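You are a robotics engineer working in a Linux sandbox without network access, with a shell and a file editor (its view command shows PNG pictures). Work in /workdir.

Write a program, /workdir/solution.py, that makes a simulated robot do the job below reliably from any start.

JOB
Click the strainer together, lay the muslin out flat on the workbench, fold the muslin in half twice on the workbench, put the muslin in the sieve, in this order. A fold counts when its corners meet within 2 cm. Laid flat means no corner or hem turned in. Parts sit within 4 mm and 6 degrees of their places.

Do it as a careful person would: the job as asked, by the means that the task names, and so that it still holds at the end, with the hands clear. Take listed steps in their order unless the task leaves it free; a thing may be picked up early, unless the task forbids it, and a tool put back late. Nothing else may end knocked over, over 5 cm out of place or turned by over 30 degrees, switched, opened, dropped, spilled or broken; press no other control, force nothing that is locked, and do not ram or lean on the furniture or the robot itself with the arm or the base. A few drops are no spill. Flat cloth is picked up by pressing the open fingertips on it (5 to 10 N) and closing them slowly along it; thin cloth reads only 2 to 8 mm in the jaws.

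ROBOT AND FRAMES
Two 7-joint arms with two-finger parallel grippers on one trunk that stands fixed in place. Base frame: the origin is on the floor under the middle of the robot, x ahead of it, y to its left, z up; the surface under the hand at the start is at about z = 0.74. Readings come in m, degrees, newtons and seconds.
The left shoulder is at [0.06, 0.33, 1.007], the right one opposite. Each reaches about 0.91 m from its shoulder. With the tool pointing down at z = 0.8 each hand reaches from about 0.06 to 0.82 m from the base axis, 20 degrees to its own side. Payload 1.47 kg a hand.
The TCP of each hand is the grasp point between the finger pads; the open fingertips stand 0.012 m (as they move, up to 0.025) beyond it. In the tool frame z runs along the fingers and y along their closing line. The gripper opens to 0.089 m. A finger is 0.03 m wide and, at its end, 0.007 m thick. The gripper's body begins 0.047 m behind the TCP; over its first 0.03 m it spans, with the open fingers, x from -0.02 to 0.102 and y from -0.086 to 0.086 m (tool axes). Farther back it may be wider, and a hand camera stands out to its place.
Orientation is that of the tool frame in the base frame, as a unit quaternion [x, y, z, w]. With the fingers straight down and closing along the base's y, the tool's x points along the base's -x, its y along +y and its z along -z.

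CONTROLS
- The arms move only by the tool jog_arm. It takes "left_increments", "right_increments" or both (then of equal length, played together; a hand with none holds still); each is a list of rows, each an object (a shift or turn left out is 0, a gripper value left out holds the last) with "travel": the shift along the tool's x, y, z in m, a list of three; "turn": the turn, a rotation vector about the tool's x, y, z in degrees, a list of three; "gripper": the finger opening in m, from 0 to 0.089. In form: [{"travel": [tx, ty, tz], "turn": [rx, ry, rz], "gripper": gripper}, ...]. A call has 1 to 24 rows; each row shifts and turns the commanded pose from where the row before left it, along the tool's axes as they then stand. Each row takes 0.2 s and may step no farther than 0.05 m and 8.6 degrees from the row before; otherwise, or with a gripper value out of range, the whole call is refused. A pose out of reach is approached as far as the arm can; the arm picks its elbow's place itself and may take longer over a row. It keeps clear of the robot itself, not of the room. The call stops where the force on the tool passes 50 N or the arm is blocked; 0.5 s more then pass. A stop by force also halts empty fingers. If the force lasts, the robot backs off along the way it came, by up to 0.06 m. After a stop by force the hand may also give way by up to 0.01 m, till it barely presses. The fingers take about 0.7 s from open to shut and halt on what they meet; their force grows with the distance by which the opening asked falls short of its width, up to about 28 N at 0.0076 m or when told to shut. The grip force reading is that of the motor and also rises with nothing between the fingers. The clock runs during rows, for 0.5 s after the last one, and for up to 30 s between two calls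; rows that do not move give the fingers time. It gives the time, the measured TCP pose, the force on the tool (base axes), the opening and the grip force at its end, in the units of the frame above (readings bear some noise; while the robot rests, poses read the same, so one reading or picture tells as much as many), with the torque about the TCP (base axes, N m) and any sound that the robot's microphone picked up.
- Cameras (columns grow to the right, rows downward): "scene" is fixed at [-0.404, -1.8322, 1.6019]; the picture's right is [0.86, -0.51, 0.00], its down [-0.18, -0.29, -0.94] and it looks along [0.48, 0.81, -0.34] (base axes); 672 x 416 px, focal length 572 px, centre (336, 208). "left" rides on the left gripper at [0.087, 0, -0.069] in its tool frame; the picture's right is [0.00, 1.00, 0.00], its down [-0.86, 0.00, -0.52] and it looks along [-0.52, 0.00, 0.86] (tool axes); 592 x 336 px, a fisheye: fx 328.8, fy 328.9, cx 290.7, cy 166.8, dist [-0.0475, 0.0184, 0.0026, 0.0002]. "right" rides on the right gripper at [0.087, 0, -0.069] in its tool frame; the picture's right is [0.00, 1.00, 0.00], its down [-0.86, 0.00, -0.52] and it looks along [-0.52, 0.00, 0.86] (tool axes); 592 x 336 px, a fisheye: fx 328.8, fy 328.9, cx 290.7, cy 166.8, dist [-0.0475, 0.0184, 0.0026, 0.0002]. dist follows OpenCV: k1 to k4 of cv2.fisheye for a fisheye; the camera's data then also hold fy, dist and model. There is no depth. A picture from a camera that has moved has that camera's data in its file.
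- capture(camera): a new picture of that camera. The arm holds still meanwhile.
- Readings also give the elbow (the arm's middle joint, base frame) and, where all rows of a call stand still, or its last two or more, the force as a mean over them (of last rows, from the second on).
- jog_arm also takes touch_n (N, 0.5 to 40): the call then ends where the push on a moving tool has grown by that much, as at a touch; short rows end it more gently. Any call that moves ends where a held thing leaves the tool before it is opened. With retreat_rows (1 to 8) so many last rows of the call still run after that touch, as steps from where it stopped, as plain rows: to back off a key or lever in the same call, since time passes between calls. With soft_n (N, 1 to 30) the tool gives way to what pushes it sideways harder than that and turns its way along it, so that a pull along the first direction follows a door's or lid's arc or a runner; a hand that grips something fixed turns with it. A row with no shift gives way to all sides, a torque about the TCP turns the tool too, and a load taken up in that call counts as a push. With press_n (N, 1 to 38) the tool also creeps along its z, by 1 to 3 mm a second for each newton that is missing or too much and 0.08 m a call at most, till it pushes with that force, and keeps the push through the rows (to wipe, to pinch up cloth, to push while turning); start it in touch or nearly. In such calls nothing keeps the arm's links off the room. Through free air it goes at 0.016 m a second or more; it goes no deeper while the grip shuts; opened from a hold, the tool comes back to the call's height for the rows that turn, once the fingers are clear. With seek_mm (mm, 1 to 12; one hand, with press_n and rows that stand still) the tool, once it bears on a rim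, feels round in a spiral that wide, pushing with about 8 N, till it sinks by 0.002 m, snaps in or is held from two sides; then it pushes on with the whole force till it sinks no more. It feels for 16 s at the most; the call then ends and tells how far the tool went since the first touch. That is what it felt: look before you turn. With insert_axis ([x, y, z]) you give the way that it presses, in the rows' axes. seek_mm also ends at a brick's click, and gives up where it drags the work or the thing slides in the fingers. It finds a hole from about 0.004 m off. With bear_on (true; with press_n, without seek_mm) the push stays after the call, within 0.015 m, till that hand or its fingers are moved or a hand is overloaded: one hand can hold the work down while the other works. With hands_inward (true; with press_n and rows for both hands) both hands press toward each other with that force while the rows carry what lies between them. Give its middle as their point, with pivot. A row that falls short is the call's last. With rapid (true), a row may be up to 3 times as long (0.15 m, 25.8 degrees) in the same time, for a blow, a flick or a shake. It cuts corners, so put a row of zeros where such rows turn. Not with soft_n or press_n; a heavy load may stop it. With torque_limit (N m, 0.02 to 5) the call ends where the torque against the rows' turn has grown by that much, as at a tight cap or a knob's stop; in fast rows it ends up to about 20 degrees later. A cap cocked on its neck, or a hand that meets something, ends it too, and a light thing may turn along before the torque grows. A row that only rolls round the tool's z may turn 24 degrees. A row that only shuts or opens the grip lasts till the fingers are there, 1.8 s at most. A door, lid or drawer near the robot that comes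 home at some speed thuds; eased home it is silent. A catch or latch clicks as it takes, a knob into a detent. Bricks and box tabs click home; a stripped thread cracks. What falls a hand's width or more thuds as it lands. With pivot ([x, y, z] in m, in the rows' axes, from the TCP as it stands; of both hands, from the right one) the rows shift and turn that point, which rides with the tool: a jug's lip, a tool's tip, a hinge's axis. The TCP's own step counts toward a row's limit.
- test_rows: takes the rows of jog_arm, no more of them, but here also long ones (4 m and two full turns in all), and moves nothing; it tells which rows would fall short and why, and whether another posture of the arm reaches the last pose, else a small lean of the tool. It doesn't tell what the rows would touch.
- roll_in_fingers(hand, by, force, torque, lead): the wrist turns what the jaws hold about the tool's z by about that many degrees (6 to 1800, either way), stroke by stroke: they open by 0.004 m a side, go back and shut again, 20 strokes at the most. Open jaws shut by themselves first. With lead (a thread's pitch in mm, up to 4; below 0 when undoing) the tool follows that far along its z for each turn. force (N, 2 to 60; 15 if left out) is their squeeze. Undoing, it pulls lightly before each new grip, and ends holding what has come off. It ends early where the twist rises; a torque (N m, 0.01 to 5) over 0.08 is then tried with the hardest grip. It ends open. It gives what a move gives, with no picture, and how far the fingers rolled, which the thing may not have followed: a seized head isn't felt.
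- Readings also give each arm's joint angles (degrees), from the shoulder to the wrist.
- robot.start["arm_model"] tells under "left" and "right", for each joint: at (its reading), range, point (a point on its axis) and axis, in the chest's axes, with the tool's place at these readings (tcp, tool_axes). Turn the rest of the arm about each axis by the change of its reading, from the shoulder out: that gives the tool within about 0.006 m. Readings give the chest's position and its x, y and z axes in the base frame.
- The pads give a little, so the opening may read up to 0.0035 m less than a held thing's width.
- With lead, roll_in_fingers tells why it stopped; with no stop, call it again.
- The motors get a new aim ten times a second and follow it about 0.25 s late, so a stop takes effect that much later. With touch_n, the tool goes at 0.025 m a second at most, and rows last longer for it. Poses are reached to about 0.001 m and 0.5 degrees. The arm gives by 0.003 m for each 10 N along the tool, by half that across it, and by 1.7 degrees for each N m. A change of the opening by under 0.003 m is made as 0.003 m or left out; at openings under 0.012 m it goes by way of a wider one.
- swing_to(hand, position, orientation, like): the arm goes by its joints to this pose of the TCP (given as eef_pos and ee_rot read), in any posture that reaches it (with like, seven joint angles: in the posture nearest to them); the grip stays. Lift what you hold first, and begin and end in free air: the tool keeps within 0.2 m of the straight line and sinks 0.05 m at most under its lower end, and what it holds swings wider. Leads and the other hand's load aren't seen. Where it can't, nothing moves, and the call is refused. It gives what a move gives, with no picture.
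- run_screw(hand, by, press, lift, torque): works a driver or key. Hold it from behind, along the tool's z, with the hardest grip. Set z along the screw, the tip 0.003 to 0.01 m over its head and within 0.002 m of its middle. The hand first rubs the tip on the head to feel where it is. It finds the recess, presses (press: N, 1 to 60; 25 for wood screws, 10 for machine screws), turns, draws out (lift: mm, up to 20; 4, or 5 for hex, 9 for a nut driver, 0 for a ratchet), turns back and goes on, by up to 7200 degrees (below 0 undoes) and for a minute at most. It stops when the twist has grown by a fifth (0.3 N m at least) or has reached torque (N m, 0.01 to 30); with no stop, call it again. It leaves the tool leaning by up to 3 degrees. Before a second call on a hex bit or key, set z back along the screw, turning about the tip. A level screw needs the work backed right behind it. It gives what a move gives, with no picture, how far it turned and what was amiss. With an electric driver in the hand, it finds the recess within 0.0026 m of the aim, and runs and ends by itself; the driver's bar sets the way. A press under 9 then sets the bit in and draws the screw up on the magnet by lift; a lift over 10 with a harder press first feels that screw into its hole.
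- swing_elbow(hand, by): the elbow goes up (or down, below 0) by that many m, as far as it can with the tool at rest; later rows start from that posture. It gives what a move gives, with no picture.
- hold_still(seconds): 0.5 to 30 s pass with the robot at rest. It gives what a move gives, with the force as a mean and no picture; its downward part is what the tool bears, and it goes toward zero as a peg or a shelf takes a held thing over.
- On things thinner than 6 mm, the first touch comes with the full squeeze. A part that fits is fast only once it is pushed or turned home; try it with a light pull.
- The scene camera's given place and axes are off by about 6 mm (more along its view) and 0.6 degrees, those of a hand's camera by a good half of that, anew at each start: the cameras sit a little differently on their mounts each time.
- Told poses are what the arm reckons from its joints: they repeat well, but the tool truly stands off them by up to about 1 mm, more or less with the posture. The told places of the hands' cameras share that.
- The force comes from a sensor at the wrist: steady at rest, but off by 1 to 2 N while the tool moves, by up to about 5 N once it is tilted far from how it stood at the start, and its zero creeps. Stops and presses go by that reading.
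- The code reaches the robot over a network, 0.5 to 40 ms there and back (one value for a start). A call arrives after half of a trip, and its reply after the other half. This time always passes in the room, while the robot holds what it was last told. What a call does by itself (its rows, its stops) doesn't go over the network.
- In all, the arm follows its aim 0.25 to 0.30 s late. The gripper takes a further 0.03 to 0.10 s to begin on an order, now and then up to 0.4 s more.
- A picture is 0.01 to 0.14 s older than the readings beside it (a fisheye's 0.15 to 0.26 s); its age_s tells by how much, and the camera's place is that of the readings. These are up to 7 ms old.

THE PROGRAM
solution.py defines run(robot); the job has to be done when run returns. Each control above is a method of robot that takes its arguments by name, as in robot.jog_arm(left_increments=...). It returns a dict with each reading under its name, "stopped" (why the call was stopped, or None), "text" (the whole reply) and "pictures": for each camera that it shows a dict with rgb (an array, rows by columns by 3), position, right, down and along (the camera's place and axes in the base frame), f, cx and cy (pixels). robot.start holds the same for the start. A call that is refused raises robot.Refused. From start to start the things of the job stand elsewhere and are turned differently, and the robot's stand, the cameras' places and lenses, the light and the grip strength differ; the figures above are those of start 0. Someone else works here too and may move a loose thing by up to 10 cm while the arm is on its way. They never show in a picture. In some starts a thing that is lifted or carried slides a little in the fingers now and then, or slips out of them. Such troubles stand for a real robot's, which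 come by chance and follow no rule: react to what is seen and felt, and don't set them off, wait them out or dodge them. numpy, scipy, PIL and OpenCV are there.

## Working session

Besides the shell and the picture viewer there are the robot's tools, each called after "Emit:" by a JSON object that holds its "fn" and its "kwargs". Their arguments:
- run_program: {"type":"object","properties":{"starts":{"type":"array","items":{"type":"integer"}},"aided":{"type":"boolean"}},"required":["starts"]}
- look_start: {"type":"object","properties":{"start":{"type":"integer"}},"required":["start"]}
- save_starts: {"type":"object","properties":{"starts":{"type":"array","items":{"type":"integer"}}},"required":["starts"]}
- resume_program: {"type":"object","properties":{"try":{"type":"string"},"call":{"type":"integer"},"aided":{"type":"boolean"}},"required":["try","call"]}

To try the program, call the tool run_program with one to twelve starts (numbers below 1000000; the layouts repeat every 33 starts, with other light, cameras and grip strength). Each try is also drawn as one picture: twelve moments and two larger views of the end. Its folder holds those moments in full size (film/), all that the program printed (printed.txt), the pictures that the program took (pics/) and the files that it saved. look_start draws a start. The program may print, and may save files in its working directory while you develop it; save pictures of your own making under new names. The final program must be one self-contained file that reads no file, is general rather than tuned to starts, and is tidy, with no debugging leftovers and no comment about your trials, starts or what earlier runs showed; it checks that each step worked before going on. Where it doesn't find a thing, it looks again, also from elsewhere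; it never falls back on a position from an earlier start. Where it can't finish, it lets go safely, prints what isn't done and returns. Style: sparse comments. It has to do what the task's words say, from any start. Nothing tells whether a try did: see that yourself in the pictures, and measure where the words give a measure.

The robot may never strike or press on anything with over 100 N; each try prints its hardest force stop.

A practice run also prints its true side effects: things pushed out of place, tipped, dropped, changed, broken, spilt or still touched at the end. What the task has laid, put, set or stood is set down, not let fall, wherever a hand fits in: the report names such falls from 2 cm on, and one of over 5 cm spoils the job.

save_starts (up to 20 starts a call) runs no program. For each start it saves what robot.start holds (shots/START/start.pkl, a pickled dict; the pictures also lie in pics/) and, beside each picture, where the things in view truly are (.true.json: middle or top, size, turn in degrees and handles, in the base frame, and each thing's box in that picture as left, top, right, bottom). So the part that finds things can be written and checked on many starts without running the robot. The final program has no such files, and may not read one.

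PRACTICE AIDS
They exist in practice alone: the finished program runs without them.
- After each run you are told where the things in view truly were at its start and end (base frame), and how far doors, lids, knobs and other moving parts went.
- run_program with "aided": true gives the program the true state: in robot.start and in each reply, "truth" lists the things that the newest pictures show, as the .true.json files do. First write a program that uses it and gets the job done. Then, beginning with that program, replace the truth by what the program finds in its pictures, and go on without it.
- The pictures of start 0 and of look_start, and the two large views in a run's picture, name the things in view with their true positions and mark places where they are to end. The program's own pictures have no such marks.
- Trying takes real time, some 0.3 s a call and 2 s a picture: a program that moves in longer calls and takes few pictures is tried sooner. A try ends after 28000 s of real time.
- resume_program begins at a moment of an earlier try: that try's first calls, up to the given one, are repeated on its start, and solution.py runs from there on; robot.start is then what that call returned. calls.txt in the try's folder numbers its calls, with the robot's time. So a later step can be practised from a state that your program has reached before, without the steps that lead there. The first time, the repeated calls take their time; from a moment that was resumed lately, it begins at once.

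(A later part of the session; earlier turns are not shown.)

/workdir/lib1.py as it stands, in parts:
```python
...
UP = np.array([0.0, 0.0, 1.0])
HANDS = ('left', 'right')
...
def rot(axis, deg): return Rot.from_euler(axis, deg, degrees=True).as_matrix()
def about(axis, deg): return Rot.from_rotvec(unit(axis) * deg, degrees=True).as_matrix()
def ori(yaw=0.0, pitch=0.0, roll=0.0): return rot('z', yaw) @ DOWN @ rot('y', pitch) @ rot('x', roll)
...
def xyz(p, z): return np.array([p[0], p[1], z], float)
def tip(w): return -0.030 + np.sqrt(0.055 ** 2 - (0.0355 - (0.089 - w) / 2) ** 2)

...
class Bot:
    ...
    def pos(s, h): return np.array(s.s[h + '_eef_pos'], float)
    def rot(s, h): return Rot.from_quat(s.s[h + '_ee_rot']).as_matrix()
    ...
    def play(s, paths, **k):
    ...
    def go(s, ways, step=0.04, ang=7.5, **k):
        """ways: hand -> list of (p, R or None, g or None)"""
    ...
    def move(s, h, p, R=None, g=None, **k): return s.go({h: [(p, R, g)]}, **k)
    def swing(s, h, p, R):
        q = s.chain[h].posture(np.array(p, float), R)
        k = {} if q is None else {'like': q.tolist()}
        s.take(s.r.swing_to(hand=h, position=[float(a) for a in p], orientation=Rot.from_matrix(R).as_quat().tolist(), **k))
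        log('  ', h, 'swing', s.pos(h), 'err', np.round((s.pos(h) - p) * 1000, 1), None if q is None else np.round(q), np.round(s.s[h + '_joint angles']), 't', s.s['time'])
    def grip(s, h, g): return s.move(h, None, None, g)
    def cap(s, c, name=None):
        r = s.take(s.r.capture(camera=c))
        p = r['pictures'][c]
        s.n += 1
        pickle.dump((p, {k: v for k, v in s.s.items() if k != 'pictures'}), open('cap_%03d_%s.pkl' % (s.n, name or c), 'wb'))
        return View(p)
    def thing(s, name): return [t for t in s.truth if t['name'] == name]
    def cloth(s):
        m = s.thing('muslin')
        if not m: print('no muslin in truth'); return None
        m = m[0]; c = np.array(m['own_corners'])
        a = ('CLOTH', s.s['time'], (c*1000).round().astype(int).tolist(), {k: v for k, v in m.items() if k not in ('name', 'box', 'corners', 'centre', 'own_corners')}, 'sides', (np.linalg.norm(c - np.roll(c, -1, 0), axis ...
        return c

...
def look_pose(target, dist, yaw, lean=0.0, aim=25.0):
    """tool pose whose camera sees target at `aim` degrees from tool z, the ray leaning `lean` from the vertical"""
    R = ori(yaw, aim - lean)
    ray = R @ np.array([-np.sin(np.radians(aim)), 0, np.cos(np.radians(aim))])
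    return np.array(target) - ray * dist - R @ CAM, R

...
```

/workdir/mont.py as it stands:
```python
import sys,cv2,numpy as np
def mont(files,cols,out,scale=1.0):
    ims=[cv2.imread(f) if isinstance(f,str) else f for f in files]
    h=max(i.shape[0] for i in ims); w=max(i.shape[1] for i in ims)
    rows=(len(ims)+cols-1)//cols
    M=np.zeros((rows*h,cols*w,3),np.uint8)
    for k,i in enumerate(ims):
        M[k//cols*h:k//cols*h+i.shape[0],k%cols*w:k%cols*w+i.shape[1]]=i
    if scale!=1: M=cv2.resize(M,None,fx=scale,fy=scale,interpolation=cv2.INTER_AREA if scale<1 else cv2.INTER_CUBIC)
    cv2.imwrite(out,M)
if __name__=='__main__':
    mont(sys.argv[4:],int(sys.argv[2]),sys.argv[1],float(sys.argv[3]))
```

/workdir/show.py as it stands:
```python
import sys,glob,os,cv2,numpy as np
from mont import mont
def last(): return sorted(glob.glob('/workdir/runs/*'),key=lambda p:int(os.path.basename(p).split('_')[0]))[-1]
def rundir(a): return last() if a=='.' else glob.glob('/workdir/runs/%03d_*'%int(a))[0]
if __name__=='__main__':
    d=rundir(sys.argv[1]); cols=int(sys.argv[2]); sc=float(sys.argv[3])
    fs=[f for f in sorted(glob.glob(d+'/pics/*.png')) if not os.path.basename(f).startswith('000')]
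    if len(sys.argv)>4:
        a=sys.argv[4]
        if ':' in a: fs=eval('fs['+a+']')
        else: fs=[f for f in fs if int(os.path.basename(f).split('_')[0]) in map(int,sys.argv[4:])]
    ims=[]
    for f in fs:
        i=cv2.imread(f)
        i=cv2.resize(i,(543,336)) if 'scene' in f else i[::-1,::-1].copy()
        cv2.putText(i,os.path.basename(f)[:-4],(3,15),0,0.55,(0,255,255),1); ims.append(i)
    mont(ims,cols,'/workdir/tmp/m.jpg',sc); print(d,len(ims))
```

View /workdir/tmp/m.jpg

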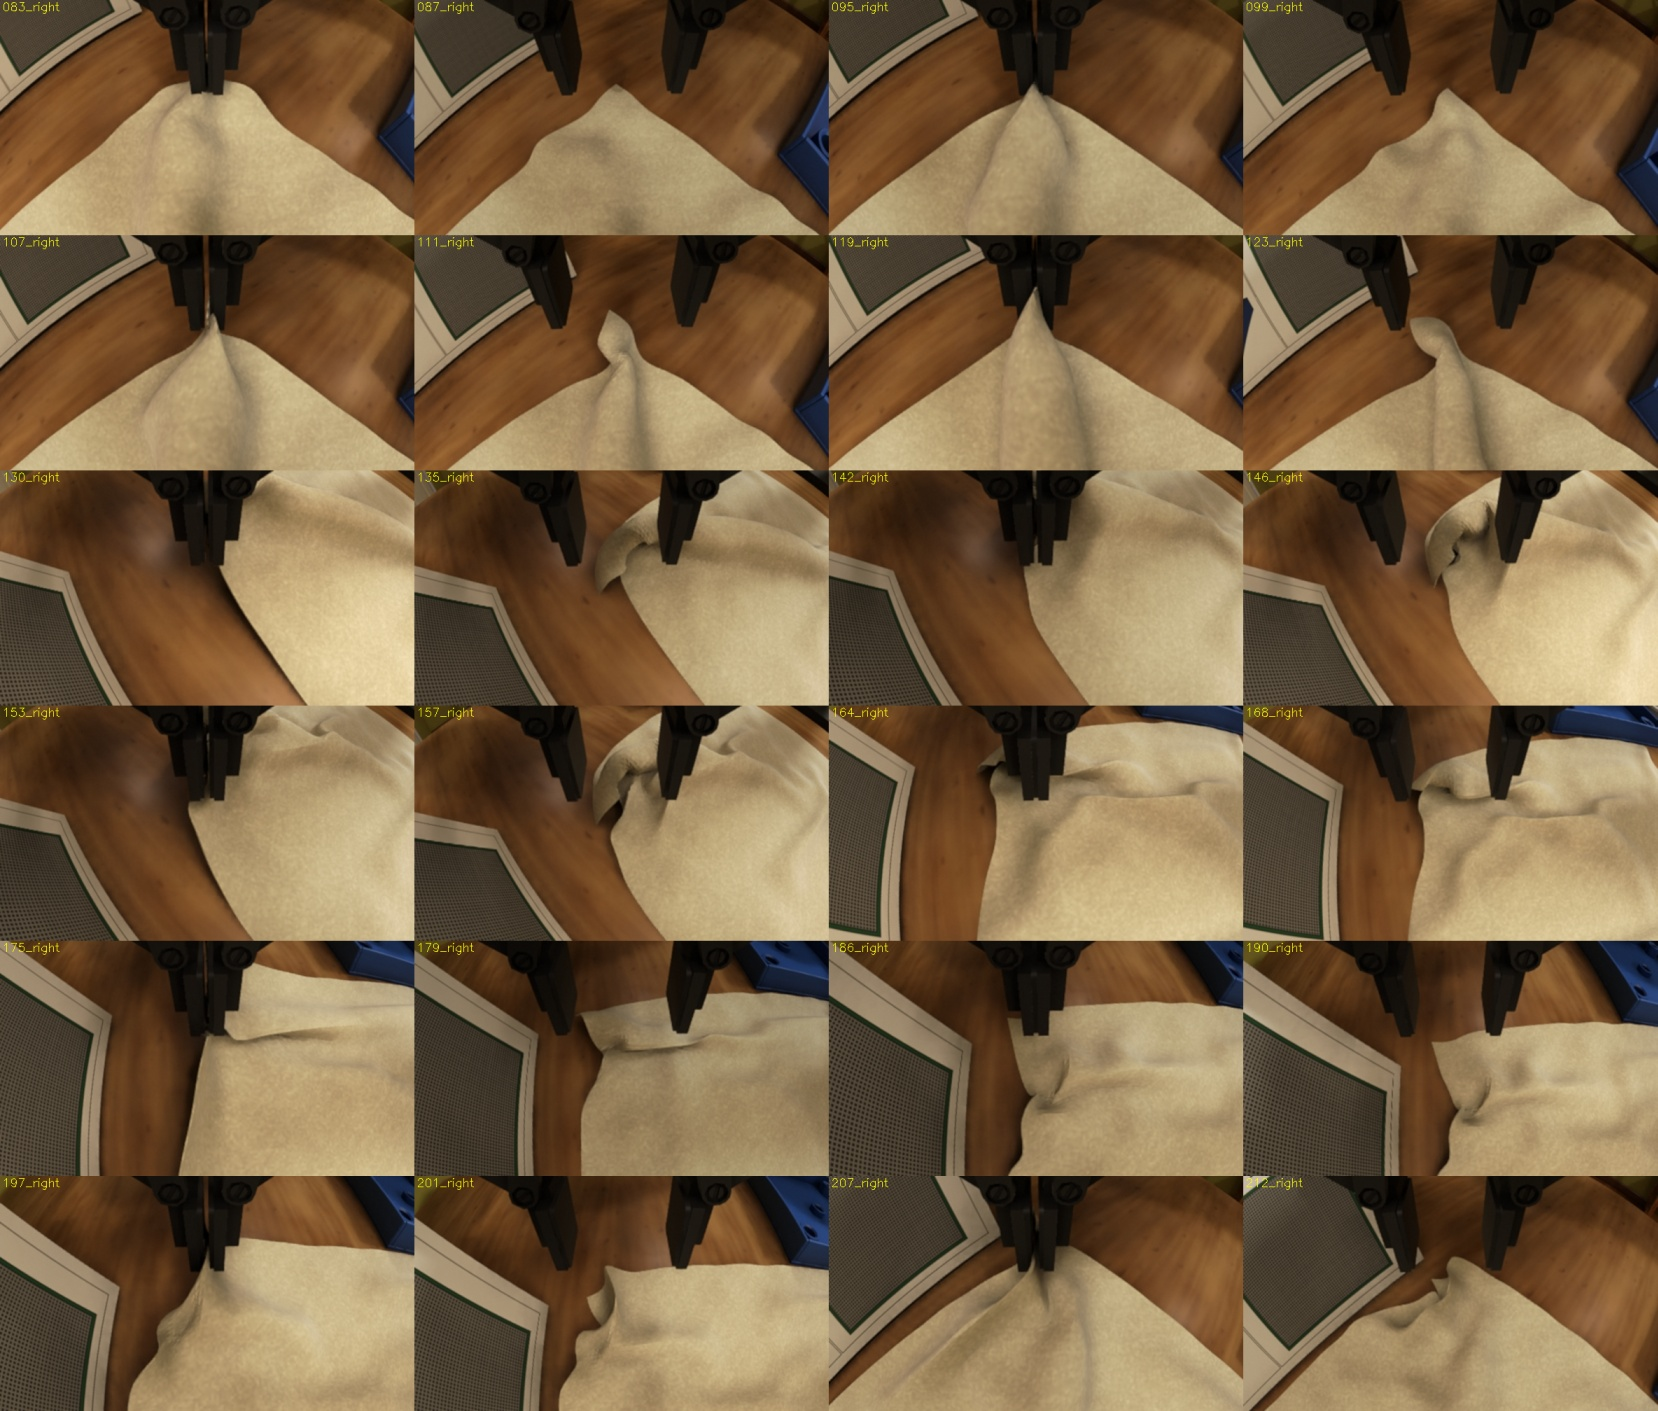

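```bash
cd /workdir && cat >> lib1.py <<'E'

def pinchN(b, spec, w, n=7, rows=12):
    at = lambda h, d: xyz(spec[h][0], 0.74 + d) - spec[h][1][:, 2] * tip(w)
    b.go({h: [(at(h, 0.04), spec[h][1], w), (at(h, 0.010), spec[h][1], w)] for h in spec})
    for h in spec: b.move(h, at(h, -0.01), spec[h][1], w, touch_n=3, step=0.002)
    b.play({h: [(b.pos(h), b.rot(h), g) for g in [w] * 3 + list(np.linspace(w, 0, rows + 1)[1:]) + [0, 0]] for h in spec}, press_n=n)
E
cat > e2.py <<'E'
def run(robot):
    b = Bot(robot)
    b.cap('right'); c = b.cloth()
    R = {'left': ori(90), 'right': ori(-90)}
    P = {'left': c[0][:2] + [-0.015, -0.015], 'right': c[1][:2] + [-0.015, 0.015]}
    b.move('right', xyz(P['right'], 0.85), R['right'])
    b.move('left', xyz(P['left'], 0.85), R['left'])
    pinchN(b, {h: (P[h], R[h]) for h in HANDS}, 0.045)
    b.cap('left'); b.cap('right'); c = b.cloth()
    Q = {'left': c[3][:2] + [0.015, -0.015], 'right': c[2][:2] + [0.015, 0.015]}
    for f, z in ((0.1, 0.06), (0.3, 0.125), (0.5, 0.14), (0.7, 0.11), (0.9, 0.05)):
        b.go({h: [(xyz(P[h] + (Q[h] - P[h]) * f, 0.765 + z), R[h])] for h in HANDS}, step=0.02)
        b.cap('right'); c = b.cloth()
    Q = {'left': c[3][:2] + [0.015, -0.015], 'right': c[2][:2] + [0.015, 0.015]}
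    b.go({h: [(xyz(Q[h], 0.775), R[h])] for h in HANDS}, step=0.015)
    b.cap('left'); b.cap('right'); c = b.cloth()
    b.go({h: [(None, None, 0.04)] for h in HANDS})
    b.cap('right'); c = b.cloth()
    b.go({h: [(b.pos(h) + UP * 0.08,)] for h in HANDS}, step=0.02)
    b.cap('left'); b.cap('right'); c = b.cloth()
E
cat lib1.py e2.py > solution.py
```

```text
(no output)
```

Emit:
{"fn": "resume_program", "kwargs": {"try": "010_start7", "call": 60, "aided": true}}

```text
start 7: the program ran to its end; ended at 122 s after 27 calls; force stops 0; side effects: none; picture: runs/012_start7/film.png
truly, at the start (base frame, m): catch basin middle [0.373, -0.278, 0.758], turned -96.0 degrees; mesh tray middle [0.542, 0.324, 0.773], turned -176.0 degrees; drain plug middle [0.372, 0.362, 0.766], turned 169.0 degrees; stand leg middle [0.347, 0.491, 0.79], turned -60.0 degrees; stand leg middle [0.313, 0.399, 0.79], turned -170.0 degrees; stand leg middle [0.281, 0.35, 0.79], turned -53.0 degrees; stand leg middle [0.336, 0.25, 0.79], turned 113.0 degrees; muslin middle [0.611, -0.288, 0.76], its own corners [[0.703, -0.225, 0.741], [0.667, -0.337, 0.741], [0.616, -0.435, 0.761], [0.49, -0.223, 0.759]], 33% lying open; workbench top [0.63, 0.3, 0.74], turned -90.0 degrees; sieve top [0.542, 0.324, 0.767], turned -176.0 degrees; strainer board middle [0.451, 0.353, 0.751], turned -99.0 degrees; strainer leaflet middle [0.808, 0.068, 0.873], turned -90.0 degrees
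truly, at the end (base frame, m): catch basin middle [0.373, -0.28, 0.758], turned -96.0 degrees; mesh tray middle [0.542, 0.324, 0.773], turned -176.0 degrees; drain plug middle [0.372, 0.362, 0.766], turned 169.0 degrees; stand leg middle [0.347, 0.491, 0.79], turned -60.0 degrees; stand leg middle [0.313, 0.399, 0.79], turned -170.0 degrees; stand leg middle [0.281, 0.35, 0.79], turned -53.0 degrees; stand leg middle [0.336, 0.25, 0.79], turned 113.0 degrees; muslin middle [0.366, 0.011, 0.742], its own corners [[0.287, 0.173, 0.742], [0.282, -0.15, 0.749], [0.287, -0.149, 0.741], [0.286, 0.175, 0.741]], 50% lying open; workbench top [0.63, 0.3, 0.74], turned -90.0 degrees; sieve top [0.542, 0.324, 0.767], turned -176.0 degrees; strainer board middle [0.451, 0.353, 0.751], turned -99.0 degrees
CLOTH 90.1 [[596, 194, 741], [613, -134, 741], [281, -146, 742], [268, 167, 742]] {'top_z': 0.75, 'lies_open': 0.95} sides [328 332 313 329] 0.0888 0.0883
CLOTH 110.5 [[582, 191, 750], [599, -132, 741], [300, -151, 742], [286, 176, 741]] {'top_z': 0.76, 'lies_open': 0.91} sides [324 300 327 297] 0.0016 0.0024
CLOTH 112.7 [[551, 191, 806], [569, -136, 794], [300, -151, 742], [285, 174, 741]] {'top_z': 0.811, 'lies_open': 0.82} sides [328 274 325 274] 0.0016 0.0024
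CLOTH 114.4 [[496, 185, 875], [513, -138, 866], [297, -150, 742], [286, 173, 741]] {'top_z': 0.88, 'lies_open': 0.66} sides [324 249 323 249] 0.0016 0.0024
CLOTH 115.5 [[440, 182, 890], [457, -142, 880], [297, -150, 742], [286, 173, 741]] {'top_z': 0.894, 'lies_open': 0.52} sides [325 211 323 214] 0.0016 0.0024
CLOTH 116.9 [[385, 179, 860], [400, -145, 851], [297, -150, 742], [286, 173, 741]] {'top_z': 0.866, 'lies_open': 0.49} sides [324 150 323 155] 0.0016 0.0024
CLOTH 118.5 [[328, 175, 800], [343, -149, 791], [296, -150, 742], [286, 173, 741]] {'top_z': 0.805, 'lies_open': 0.48} sides [324  68 323  72] 0.0016 0.0024
CLOTH 119.8 [[301, 171, 760], [312, -149, 750], [287, -149, 741], [286, 173, 741]] {'top_z': 0.774, 'lies_open': 0.47} sides [320  27 322  24] 0.0016 0.0024
CLOTH 121.0 [[287, 173, 742], [295, -147, 765], [287, -149, 741], [286, 175, 741]] {'top_z': 0.765, 'lies_open': 0.5} sides [321  25 324   2] 0.0396 0.0404
CLOTH 122.4 [[287, 173, 742], [282, -150, 749], [287, -149, 741], [286, 175, 741]] {'top_z': 0.757, 'lies_open': 0.5} sides [323   9 324   2] 0.0396 0.0404
```

```bash
cd /workdir && python3 show.py . 4 0.7 2:
```

```text
/workdir/runs/012_start7 12
```

View /workdir/tmp/m.jpg

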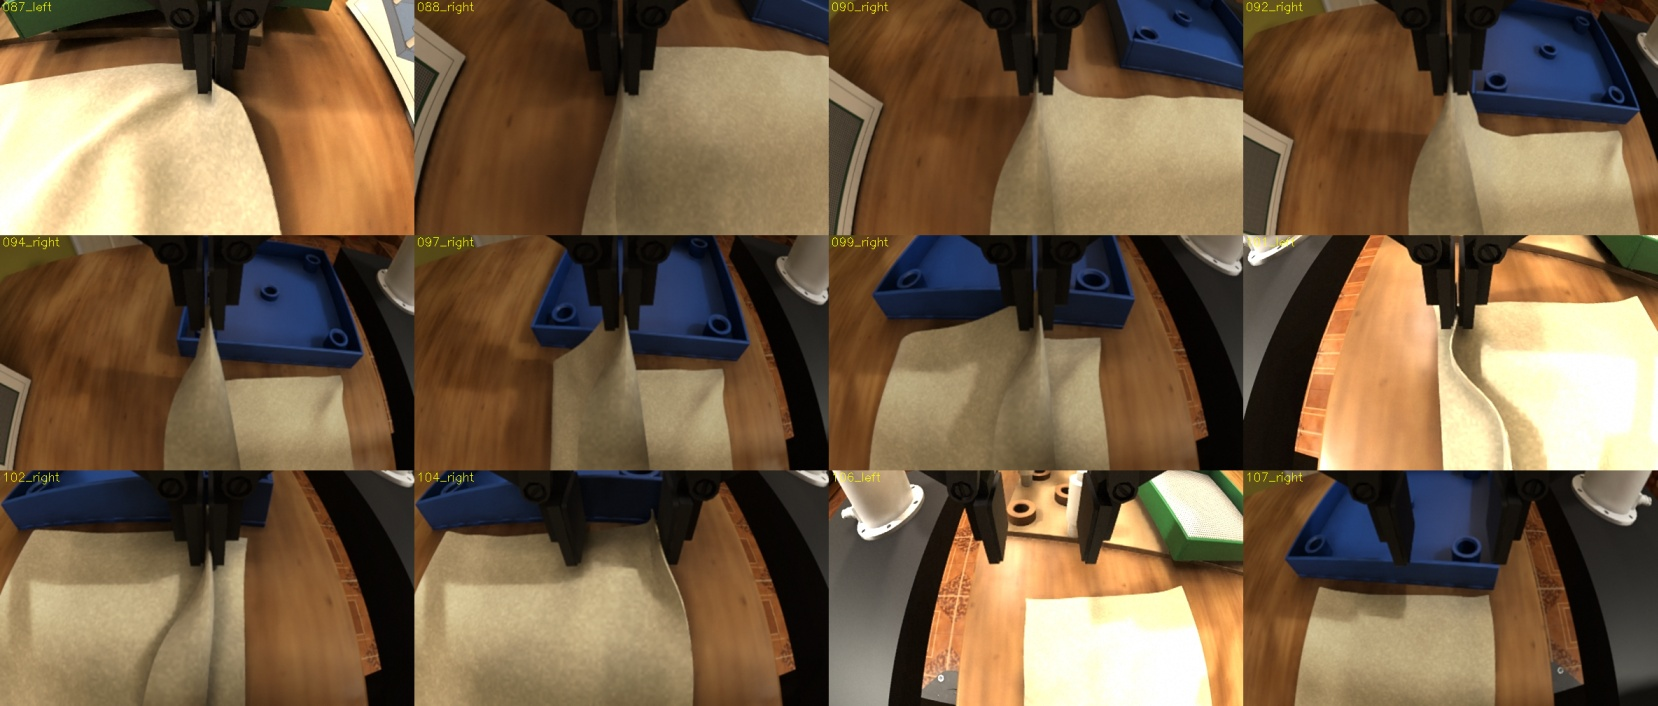

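```bash
cd /workdir && tail -1 runs/012_start7/calls.txt; cat > e2.py <<'E'
def run(robot):
    b = Bot(robot)
    b.cap('right'); c = b.cloth()
    b.move('right', *look_pose([0.37, 0.0, 0.76], 0.36, -180, 45), 0.089)
    h = 'left'; R = ori(0)
    P = c[0][:2] + [0.065, -0.015]
    b.move(h, xyz(P, 0.86), R)
    pinchN(b, {h: (P, R)}, 0.045)
    b.cap('left'); b.cap('right'); c = b.cloth()
    Q = c[2][:2] + [0.065, 0.015]
    for f, z in ((0.1, 0.06), (0.3, 0.125), (0.5, 0.14), (0.7, 0.11), (0.9, 0.05)):
        b.move(h, xyz(P + (Q - P) * f, 0.765 + z), R, step=0.02)
        b.cap('right'); c = b.cloth()
    Q = c[2][:2] + [0.065, 0.015]
    b.move(h, xyz(Q, 0.778), R, step=0.015)
    b.cap('left'); b.cap('right'); c = b.cloth()
    b.grip(h, 0.04)
    b.move(h, b.pos(h) + UP * 0.12, step=0.02)
    b.cap('left'); b.cap('right'); c = b.cloth()
E
cat lib1.py e2.py > solution.py
```

```text
87 122.4 s capture
```

Emit:
{"fn": "resume_program", "kwargs": {"try": "012_start7", "call": 87, "aided": true}}

```text
start 7: the program ran to its end; ended at 149 s after 25 calls; force stops 0; side effects: none; picture: runs/013_start7/film.png
truly, at the start (base frame, m): catch basin middle [0.373, -0.278, 0.758], turned -96.0 degrees; mesh tray middle [0.542, 0.324, 0.773], turned -176.0 degrees; drain plug middle [0.372, 0.362, 0.766], turned 169.0 degrees; stand leg middle [0.347, 0.491, 0.79], turned -60.0 degrees; stand leg middle [0.313, 0.399, 0.79], turned -170.0 degrees; stand leg middle [0.281, 0.35, 0.79], turned -53.0 degrees; stand leg middle [0.336, 0.25, 0.79], turned 113.0 degrees; muslin middle [0.611, -0.288, 0.76], its own corners [[0.703, -0.225, 0.741], [0.667, -0.337, 0.741], [0.616, -0.435, 0.761], [0.49, -0.223, 0.759]], 33% lying open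; workbench top [0.63, 0.3, 0.74], turned -90.0 degrees; sieve top [0.542, 0.324, 0.767], turned -176.0 degrees; strainer board middle [0.451, 0.353, 0.751], turned -99.0 degrees; strainer leaflet middle [0.808, 0.068, 0.873], turned -90.0 degrees
truly, at the end (base frame, m): catch basin middle [0.373, -0.28, 0.758], turned -96.0 degrees; mesh tray middle [0.542, 0.324, 0.773], turned -176.0 degrees; drain plug middle [0.372, 0.362, 0.766], turned 169.0 degrees; stand leg middle [0.347, 0.491, 0.79], turned -60.0 degrees; stand leg middle [0.313, 0.399, 0.79], turned -170.0 degrees; stand leg middle [0.281, 0.35, 0.79], turned -53.0 degrees; stand leg middle [0.336, 0.25, 0.79], turned 113.0 degrees; muslin middle [0.367, -0.073, 0.746], its own corners [[0.29, -0.16, 0.758], [0.282, -0.14, 0.743], [0.289, -0.14, 0.741], [0.29, -0.154, 0.757]], 24% lying open; workbench top [0.63, 0.3, 0.74], turned -90.0 degrees; sieve top [0.542, 0.324, 0.767], turned -176.0 degrees; strainer leaflet middle [0.808, 0.068, 0.873], turned -90.0 degrees; strainer board middle [0.451, 0.353, 0.751], turned -99.0 degrees
CLOTH 122.4 [[287, 173, 742], [282, -150, 749], [287, -149, 741], [286, 175, 741]] {'top_z': 0.757, 'lies_open': 0.5} sides [323   9 324   2] 0.0396 0.0404
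CLOTH 137.5 [[296, 179, 760], [283, -139, 749], [289, -139, 741], [299, 182, 744]] {'top_z': 0.76, 'lies_open': 0.46} sides [318  10 321  17] 0.0043 0.0888
CLOTH 138.9 [[293, 154, 812], [283, -139, 749], [289, -139, 741], [293, 155, 802]] {'top_z': 0.814, 'lies_open': 0.44} sides [300  10 300  10] 0.0043 0.0888
CLOTH 140.5 [[294, 96, 881], [283, -139, 749], [289, -139, 741], [294, 97, 871]] {'top_z': 0.883, 'lies_open': 0.35} sides [270  10 269  10] 0.0043 0.0888
CLOTH 141.6 [[294, 39, 893], [284, -139, 749], [289, -139, 741], [295, 40, 883]] {'top_z': 0.898, 'lies_open': 0.28} sides [229   9 229  10] 0.0043 0.0888
CLOTH 143.0 [[294, -17, 865], [284, -139, 749], [289, -139, 741], [295, -16, 855]] {'top_z': 0.868, 'lies_open': 0.25} sides [169   9 168  10] 0.0043 0.0888
CLOTH 144.6 [[294, -75, 806], [284, -139, 749], [289, -139, 741], [296, -70, 798]] {'top_z': 0.808, 'lies_open': 0.24} sides [86  9 90 10] 0.0043 0.0888
CLOTH 145.9 [[291, -108, 767], [283, -140, 746], [289, -140, 741], [295, -101, 757]] {'top_z': 0.771, 'lies_open': 0.24} sides [39  8 43 13] 0.0043 0.0888
CLOTH 148.9 [[290, -160, 758], [282, -140, 743], [289, -140, 741], [290, -154, 757]] {'top_z': 0.77, 'lies_open': 0.24} sides [26  7 21  6] 0.0404 0.0888
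```

```bash
cd /workdir && python3 show.py . 4 0.7 2:
```

```text
/workdir/runs/013_start7 11
```

View /workdir/tmp/m.jpg

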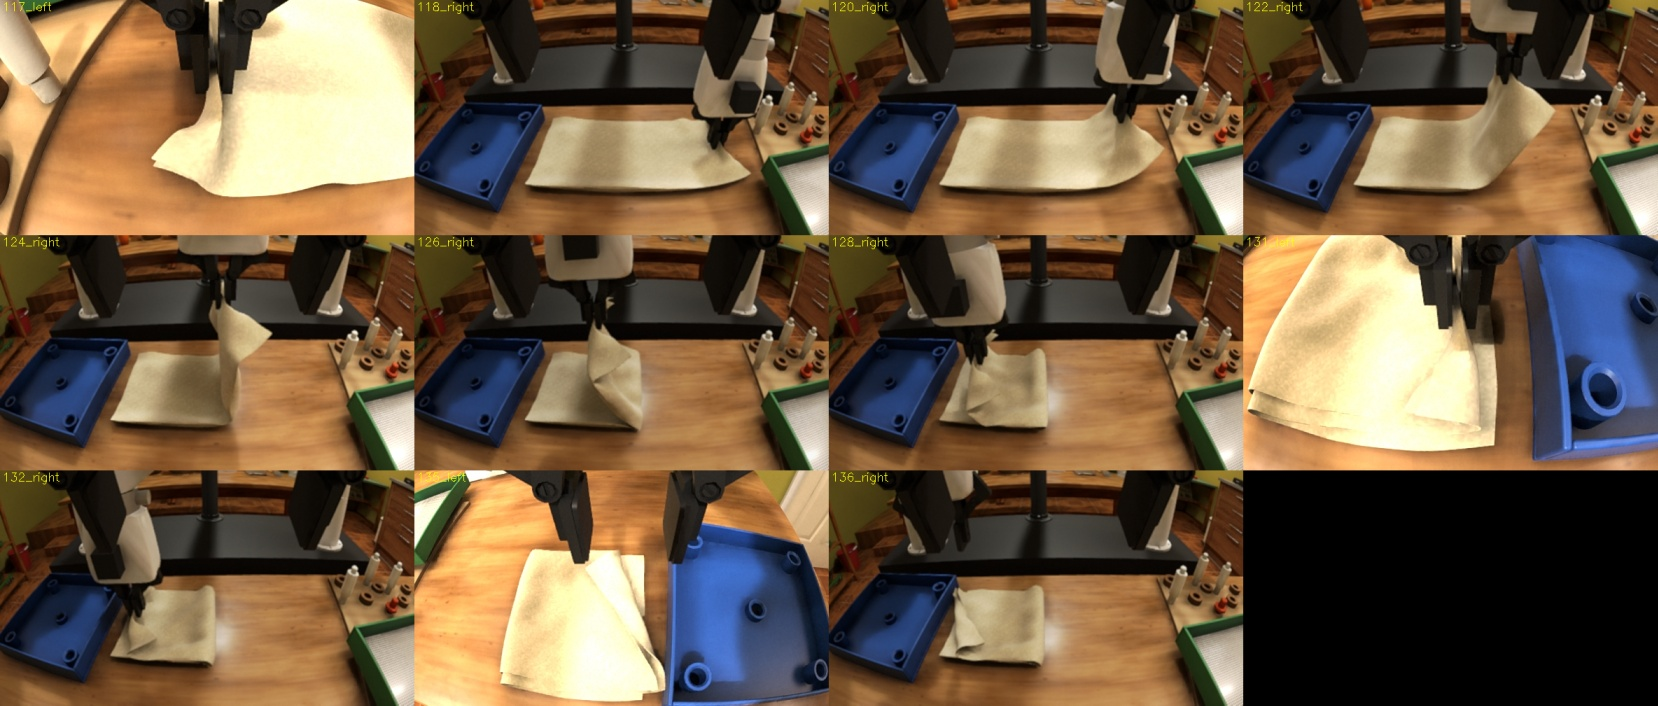

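```bash
cd /workdir && cat > e2.py <<'E'
def run(robot):
    b = Bot(robot)
    b.cap('right'); c = b.cloth()
    B = b.thing('catch basin')[0]; a = B['yaw'] + 90
    C = np.array(B['centre'])
    P = C + rot('z', a) @ [0.108, 0, 0]
    b.go({'right': [(xyz(P, 0.86), ori(a - 90), 0.03), (xyz(P, 0.778), None, 0.03)]})
    b.grip('right', 0); print(b.s['right_opening'])
    b.move('right', xyz(P + [0.08, -0.06, 0], 0.778), ori(-90), step=0.015, ang=2)
    b.grip('right', 0.03); b.move('right', b.pos('right') + UP * 0.15)
    b.move('right', *look_pose([0.37, 0.0, 0.76], 0.40, -200, 45), 0.089)
    b.cap('right'); c = b.cloth()
    h = 'left'; R = ori(180)
    P = c[2][:2] + [0.08, 0.010]
    b.move(h, xyz(P, 0.86), R, 0.04)
    b.cap('right')
E
cat lib1.py e2.py > solution.py
```

```text
(no output)
```

Emit:
{"fn": "resume_program", "kwargs": {"try": "012_start7", "call": 87, "aided": true}}

```text
start 7: the program ran to its end; ended at 137 s after 10 calls; force stops 0; side effects: none; picture: runs/014_start7/film.png
truly, at the start (base frame, m): catch basin middle [0.373, -0.278, 0.758], turned -96.0 degrees; mesh tray middle [0.542, 0.324, 0.773], turned -176.0 degrees; drain plug middle [0.372, 0.362, 0.766], turned 169.0 degrees; stand leg middle [0.347, 0.491, 0.79], turned -60.0 degrees; stand leg middle [0.313, 0.399, 0.79], turned -170.0 degrees; stand leg middle [0.281, 0.35, 0.79], turned -53.0 degrees; stand leg middle [0.336, 0.25, 0.79], turned 113.0 degrees; muslin middle [0.611, -0.288, 0.76], its own corners [[0.703, -0.225, 0.741], [0.667, -0.337, 0.741], [0.616, -0.435, 0.761], [0.49, -0.223, 0.759]], 33% lying open; workbench top [0.63, 0.3, 0.74], turned -90.0 degrees; sieve top [0.542, 0.324, 0.767], turned -176.0 degrees; strainer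 board middle [0.451, 0.353, 0.751], turned -99.0 degrees; strainer leaflet middle [0.808, 0.068, 0.873], turned -90.0 degrees
truly, at the end (base frame, m): catch basin middle [0.452, -0.351, 0.758], turned -90.0 degrees; mesh tray middle [0.542, 0.324, 0.773], turned -176.0 degrees; drain plug middle [0.372, 0.362, 0.766], turned 169.0 degrees; stand leg middle [0.347, 0.491, 0.79], turned -60.0 degrees; stand leg middle [0.313, 0.399, 0.79], turned -170.0 degrees; stand leg middle [0.281, 0.35, 0.79], turned -53.0 degrees; stand leg middle [0.336, 0.25, 0.79], turned 113.0 degrees; muslin middle [0.366, 0.011, 0.742], its own corners [[0.287, 0.173, 0.742], [0.282, -0.15, 0.749], [0.287, -0.149, 0.741], [0.286, 0.175, 0.741]], 50% lying open; workbench top [0.63, 0.3, 0.74], turned -90.0 degrees; sieve top [0.542, 0.324, 0.767], turned -176.0 degrees; strainer leaflet middle [0.808, 0.068, 0.873], turned -90.0 degrees
CLOTH 122.4 [[287, 173, 742], [282, -150, 749], [287, -149, 741], [286, 175, 741]] {'top_z': 0.757, 'lies_open': 0.5} sides [323   9 324   2] 0.0396 0.0404
0.004
CLOTH 133.7 [[287, 173, 742], [282, -150, 749], [287, -149, 741], [286, 175, 741]] {'top_z': 0.757, 'lies_open': 0.5} sides [323   9 324   2] 0.0396 0.0883
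```

```bash
cd /workdir && python3 show.py . 2 1.3 2:; tail -1 runs/014*/calls.txt; cat runs/014*/log.txt | cut -c1-180
```

```text
/workdir/runs/014_start7 2
97 136.9 s capture
CLOTH 122.4 [[287, 173, 742], [282, -150, 749], [287, -149, 741], [286, 175, 741]] {'top_z': 0.757, 'lies_open': 0.5} sides [323   9 324   2] 0.0396 0.0404
   right at [ 0.4806 -0.2913  0.7772] err [ 0.2 -0.  -0.8] [0.4 0.1 0. ] [ 36  14 -30 138  14  31 -89] F [0.5, 0.2, 0.6] g 0.0304 0.0 t 124.8 wall 2
   right at [ 0.4807 -0.2908  0.7773] err [0.1 0.5 0.1] [-0.1 -0.1 -0.1] [ 36  14 -30 138  14  31 -89] F [0.6, -0.2, 1.6] g 0.004 22.1 t 125.9 wall 3
   right at [ 0.56   -0.3514  0.7774] err [-0.4 -0.1 -0.6] [0.1 0.2 0. ] [  25   26  -28  121   20   38 -107] F [-0.8, 0.3, 0.6] g 0.004 21.9 t 127.9 wall 5
   right at [ 0.5602 -0.3513  0.7775] err [0.2 0.1 0.1] [-0.2 -0.2 -0. ] [  26   26  -28  121   20   38 -107] F [0.1, 0.0, 0.2] g 0.03 0.2 t 128.8 wall 6
   right at [ 0.5603 -0.351   0.9271] err [ 0.1  0.3 -0.4] [0. 0. 0.] [ 29  10 -33 114   6  58 -97] F [0.1, 0.6, -0.1] g 0.03 0.1 t 130.2 wall 7
   right at [ 0.5368 -0.0602  1.0082] err [0.  0.5 0.4] [-0.  -0.1  0.1] [ 47  32 -36  71  29  99  34] F [0.2, -0.5, -0.3] g 0.0883 0.0 t 133.7 wall 9
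CLOTH 133.7 [[287, 173, 742], [282, -150, 749], [287, -149, 741], [286, 175, 741]] {'top_z': 0.757, 'lies_open': 0.5} sides [323   9 324   2] 0.0396 0.0883
   left at [ 0.3684 -0.1394  0.8605] err [ 1.4 -0.4  0.5] [ 0.1 -0.1 -0.1] [ 44  25  15 103  -8  53  62] F [-0.1, 0.2, 0.2] g 0.0396 0.0 t 136.9 wall 13
```

View /workdir/tmp/m.jpg

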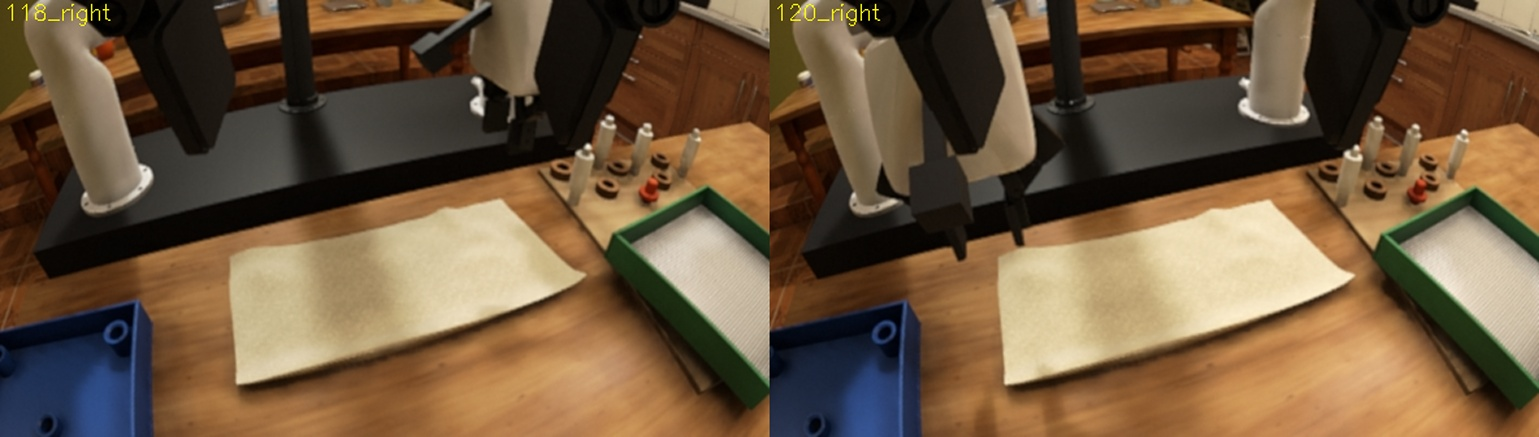

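```bash
cd /workdir && cat > e2.py <<'E'
def run(robot):
    b = Bot(robot)
    b.cap('right'); c = b.cloth()
    R = {'left': ori(180, 0), 'right': ori(0, -20)}
    P = {'left': c[2][:2] + [0.148, 0.022], 'right': c[2][:2] + [0.013, 0.012]}
    b.move('left', [0.4, 0.25, 0.95])
    b.swing('right', xyz(P['right'], 0.86), R['right'])
    b.move('left', xyz(P['left'], 0.86), R['left'])
    pinchN(b, {h: (P[h], R[h]) for h in HANDS}, 0.045)
    b.cap('left'); b.cap('right'); c = b.cloth(); b.cap('scene')
    Q = {'left': c[3][:2] + [0.14, -0.015], 'right': c[3][:2] + [0.013, -0.015]}
    b.go({h: [(xyz(P[h] + (Q[h] - P[h]) * f, 0.74 + z) - R[h][:, 2] * 0.024, R[h]) for f, z in ((0.1, 0.06), (0.3, 0.125), (0.5, 0.14), (0.7, 0.11), (0.9, 0.05))] for h in HANDS}, step=0.02)
    b.cap('left'); b.cap('right'); c = b.cloth()
    Q = {'left': c[3][:2] + [0.14, -0.015], 'right': c[3][:2] + [0.013, -0.02]}
    b.go({h: [(xyz(Q[h], 0.752) - R[h][:, 2] * 0.024, R[h])] for h in HANDS}, step=0.015)
    b.cap('left'); b.cap('right'); c = b.cloth(); b.cap('scene')
    b.go({h: [(None, None, 0.04)] for h in HANDS})
    b.go({h: [(b.pos(h) + UP * 0.08,)] for h in HANDS}, step=0.02)
    b.cap('left'); b.cap('right'); c = b.cloth()
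E
cat lib1.py e2.py > solution.py
```

```text
(no output)
```

Emit:
{"fn": "resume_program", "kwargs": {"try": "014_start7", "call": 95, "aided": true}}

```text
start 7: the program ran to its end; ended at 167 s after 22 calls; force stops 0; side effects: none; picture: runs/015_start7/film.png
truly, at the start (base frame, m): catch basin middle [0.373, -0.278, 0.758], turned -96.0 degrees; mesh tray middle [0.542, 0.324, 0.773], turned -176.0 degrees; drain plug middle [0.372, 0.362, 0.766], turned 169.0 degrees; stand leg middle [0.347, 0.491, 0.79], turned -60.0 degrees; stand leg middle [0.313, 0.399, 0.79], turned -170.0 degrees; stand leg middle [0.281, 0.35, 0.79], turned -53.0 degrees; stand leg middle [0.336, 0.25, 0.79], turned 113.0 degrees; muslin middle [0.611, -0.288, 0.76], its own corners [[0.703, -0.225, 0.741], [0.667, -0.337, 0.741], [0.616, -0.435, 0.761], [0.49, -0.223, 0.759]], 33% lying open; workbench top [0.63, 0.3, 0.74], turned -90.0 degrees; sieve top [0.542, 0.324, 0.767], turned -176.0 degrees; strainer board middle [0.451, 0.353, 0.751], turned -99.0 degrees; strainer leaflet middle [0.808, 0.068, 0.873], turned -90.0 degrees
truly, at the end (base frame, m): catch basin middle [0.452, -0.351, 0.758], turned -90.0 degrees; mesh tray middle [0.542, 0.324, 0.773], turned -176.0 degrees; drain plug middle [0.372, 0.362, 0.766], turned 169.0 degrees; stand leg middle [0.347, 0.491, 0.79], turned -60.0 degrees; stand leg middle [0.313, 0.399, 0.79], turned -170.0 degrees; stand leg middle [0.281, 0.35, 0.79], turned -53.0 degrees; stand leg middle [0.336, 0.25, 0.79], turned 113.0 degrees; muslin middle [0.389, 0.092, 0.746], its own corners [[0.308, 0.164, 0.742], [0.312, 0.119, 0.744], [0.424, 0.019, 0.752], [0.307, 0.166, 0.741]], 23%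 lying open; workbench top [0.63, 0.3, 0.74], turned -90.0 degrees; sieve top [0.542, 0.324, 0.767], turned -176.0 degrees; strainer board middle [0.451, 0.353, 0.751], turned -99.0 degrees; strainer leaflet middle [0.808, 0.068, 0.873], turned -90.0 degrees
CLOTH 133.7 [[287, 173, 742], [282, -150, 749], [287, -149, 741], [286, 175, 741]] {'top_z': 0.757, 'lies_open': 0.5} sides [323   9 324   2] 0.0396 0.0883
CLOTH 158.3 [[309, 162, 742], [286, -138, 741], [298, -159, 741], [308, 165, 741]] {'top_z': 0.758, 'lies_open': 0.47} sides [301  24 324   3] 0.0029 0.0019
CLOTH 163.1 [[308, 158, 742], [304, 121, 784], [429, 5, 742], [307, 162, 741]] {'top_z': 0.801, 'lies_open': 0.24} sides [ 56 176 199   4] 0.0024 0.0019
CLOTH 164.3 [[307, 161, 742], [307, 140, 746], [426, 22, 756], [305, 163, 741]] {'top_z': 0.778, 'lies_open': 0.23} sides [ 21 168 186   3] 0.0024 0.0019
CLOTH 166.8 [[308, 164, 742], [312, 119, 744], [424, 19, 752], [307, 166, 741]] {'top_z': 0.777, 'lies_open': 0.23} sides [ 45 150 188   2] 0.0396 0.04
```

```bash
cd /workdir && python3 show.py . 4 0.7 2:; tail -1 runs/015*/calls.txt; grep ' at ' runs/015*/log.txt | cut -c1-170
```

```text
/workdir/runs/015_start7 10
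117 166.9 s capture
   left at [0.4001 0.2503 0.9495] err [ 0.1  0.3 -0.5] [-0.1  0.1  0. ] [ 24 -22 -10 142  -4  61 -73] F [-0.1, 0.0, -0.1] g 0.0396 0.1 t 135.3 wall 2
   left at [ 0.4372 -0.1269  0.8613] err [2.2 0.1 1.3] [ 0.  -0.1 -0.2] [46 30  6 95 -3 56 53] F [-0.2, 0.0, 0.0] g 0.0396 0.1 t 142.2 wall 6
   left at [ 0.4344 -0.1267  0.7726] err [-0.6  0.3 -0.7] [-0.1  0.1 -0.2] [46 37  5 98 -4 44 54] F [0.1, 0.2, 0.1] g 0.0449 0.1 t 143.4 wall 8
   right at [ 0.2911 -0.1364  0.7717] err [-0.9  0.6 -0.2] [ 0.1 -0.   0.1] [ 18  -8  18 168 -67  10 -78] F [0.1, 0.3, 0.2] g 0.0449 0.1 t 143.4 wall 8
   left at [ 0.4346 -0.1277  0.7647] err [-0.4 -0.7 11.4] [-0.1  0.1  0.1] [46 38  5 98 -5 44 54] F [0.2, 0.0, 0.9] g 0.0449 0.2 t 145.3 wall 13
   right at [ 0.2912 -0.1369  0.7685] err [-0.8  0.1 16.6] [ 0.  -0.   0.1] [ 17  -7  19 167 -70  10 -75] F [0.2, 0.3, 1.6] g 0.0449 0.1 t 146.5 wall 16
   left at [ 0.4355 -0.1298  0.7659] err [ 0.9 -2.1  1.1] [-0.5  0.2  0.1] [46 38  5 98 -5 43 54] F [-0.4, 0.5, 7.2] g 0.0029 6.1 t 158.3 wall 55
   right at [ 0.2912 -0.137   0.7693] err [ 0.  -0.1  0.8] [0.  0.2 0.1] [ 17  -8  19 168 -69  10 -76] F [0.4, 0.2, 0.0] g 0.0019 23.5 t 158.3 wall 55
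   left at [0.4449 0.1248 0.81  ] err [-1.8  2.5 -4. ] [ 0.3 -0.2 -0.1] [ 29   9  -1 135   0  36  28] F [-0.1, -0.1, 0.0] g 0.0024 5.7 t 163.1 wall 75
   right at [0.3093 0.1222 0.8118] err [-1.4  0.9 -0.8] [ 0.1 -0.2 -0.2] [ 49  19  17 123 -42  37 -81] F [0.2, 0.2, 0.4] g 0.0019 23.6 t 163.1 wall 75
   left at [0.4468 0.1471 0.7771] err [-0.2  0.1  1.1] [ 0.1  0.1 -0. ] [ 27  12  -2 138   0  30  25] F [0.0, 0.3, 1.0] g 0.0024 6.7 t 164.3 wall 82
   right at [0.3119 0.1414 0.7744] err [ 0.1 -0.6 -0.2] [-0.  -0.4 -0.2] [ 52  27  15 118 -47  36 -76] F [0.2, 0.0, 0.1] g 0.0019 24.4 t 164.3 wall 82
   left at [0.4466 0.1472 0.7771] err [-0.2  0.1  0. ] [0. 0. 0.] [ 27  12  -2 138   0  30  25] F [-0.1, 0.0, 0.2] g 0.0396 0.1 t 165.5 wall 89
   right at [0.3117 0.1412 0.7743] err [-0.2 -0.2 -0.1] [0.1 0.4 0.3] [ 52  27  15 118 -46  36 -76] F [0.1, 0.1, 0.0] g 0.04 0.1 t 165.5 wall 89
   left at [0.4467 0.1474 0.8571] err [0.1 0.2 0. ] [ 0.  -0.  -0.1] [ 27   1  -1 135   0  43  26] F [-0.2, 0.2, -0.1] g 0.0396 0.1 t 166.8 wall 92
   right at [0.3121 0.1407 0.8551] err [ 0.4 -0.5  0.8] [0. 0. 0.] [ 48  17  20 118 -37  44 -86] F [0.4, -0.2, -0.1] g 0.04 0.1 t 166.8 wall 92
```

View /workdir/tmp/m.jpg

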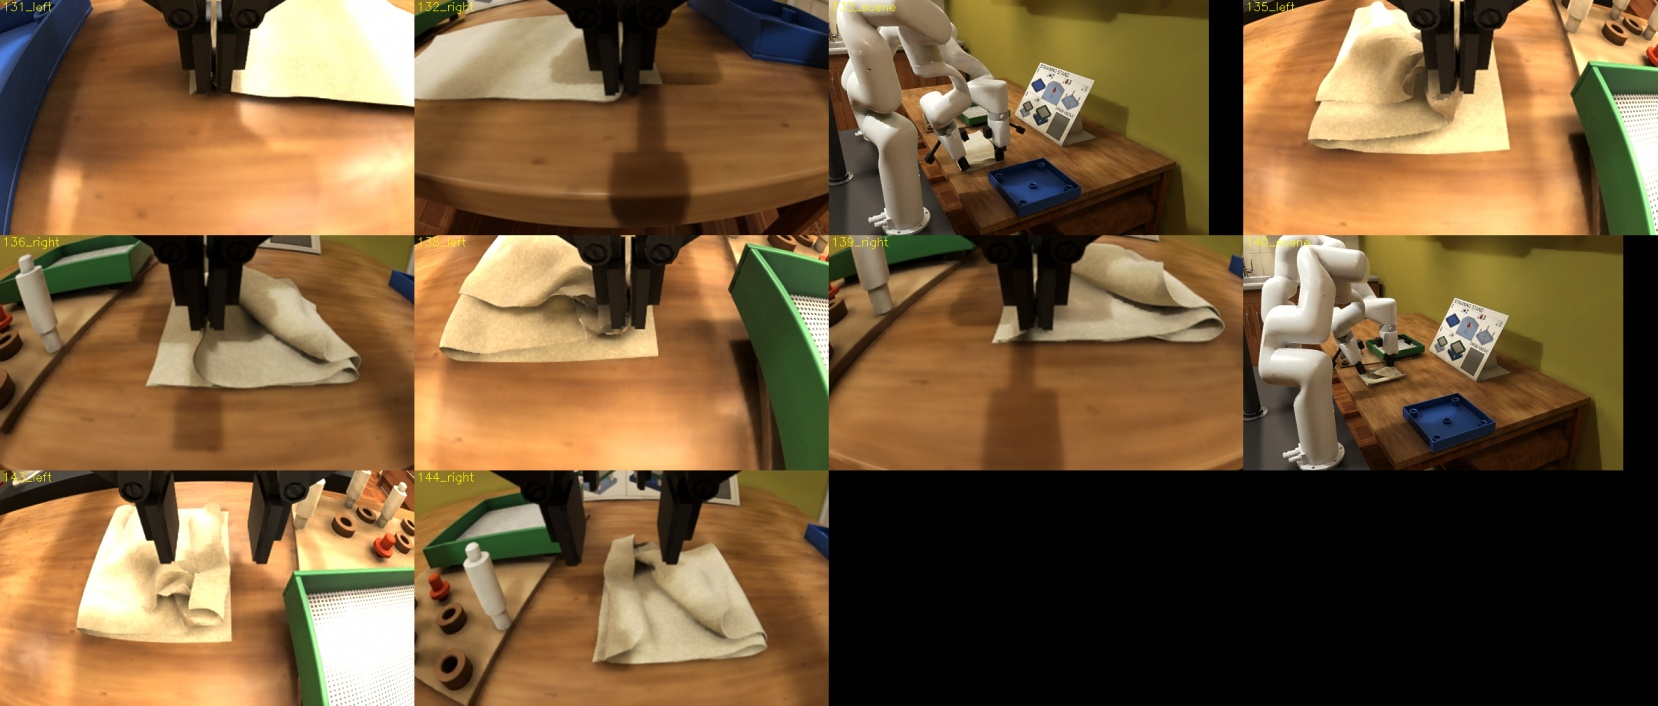

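```bash
cd /workdir && cat > e2.py <<'E'
def run(robot):
    b = Bot(robot)
    b.cap('right'); c = b.cloth()
    b.move('right', *look_pose([0.37, 0.0, 0.80], 0.36, -170, 60), 0.089)
    h = 'left'; R = ori(180)
    P = c[:, :2].mean(0) + [0.078, 0]
    b.move(h, xyz(P, 0.86), R, 0.06)
    pinchN(b, {h: (P, R)}, 0.06, rows=14)
    b.cap('left'); b.cap('right'); c = b.cloth()
    at = lambda dy, z, a: (xyz(P + [0, dy], 0.74 + z) - (about([1, 0, 0], -a) @ R)[:, 2] * 0.024, about([1, 0, 0], -a) @ R)
    for dy, z, a in ((0, 0.08, 0), (0, 0.16, 0), (-0.08, 0.16, 10), (-0.04, 0.115, 30), (0.03, 0.06, 30), (0.08, 0.015, 30)):
        b.move(h, *at(dy, z, a), step=0.015)
        b.cap('right'); c = b.cloth()
    b.cap('left')
    b.grip(h, 0.025)
    b.move(h, b.pos(h) - b.rot(h)[:, 2] * 0.1, step=0.02)
    b.cap('left'); b.cap('right'); c = b.cloth()
E
cat lib1.py e2.py > solution.py
```

```text
(no output)
```

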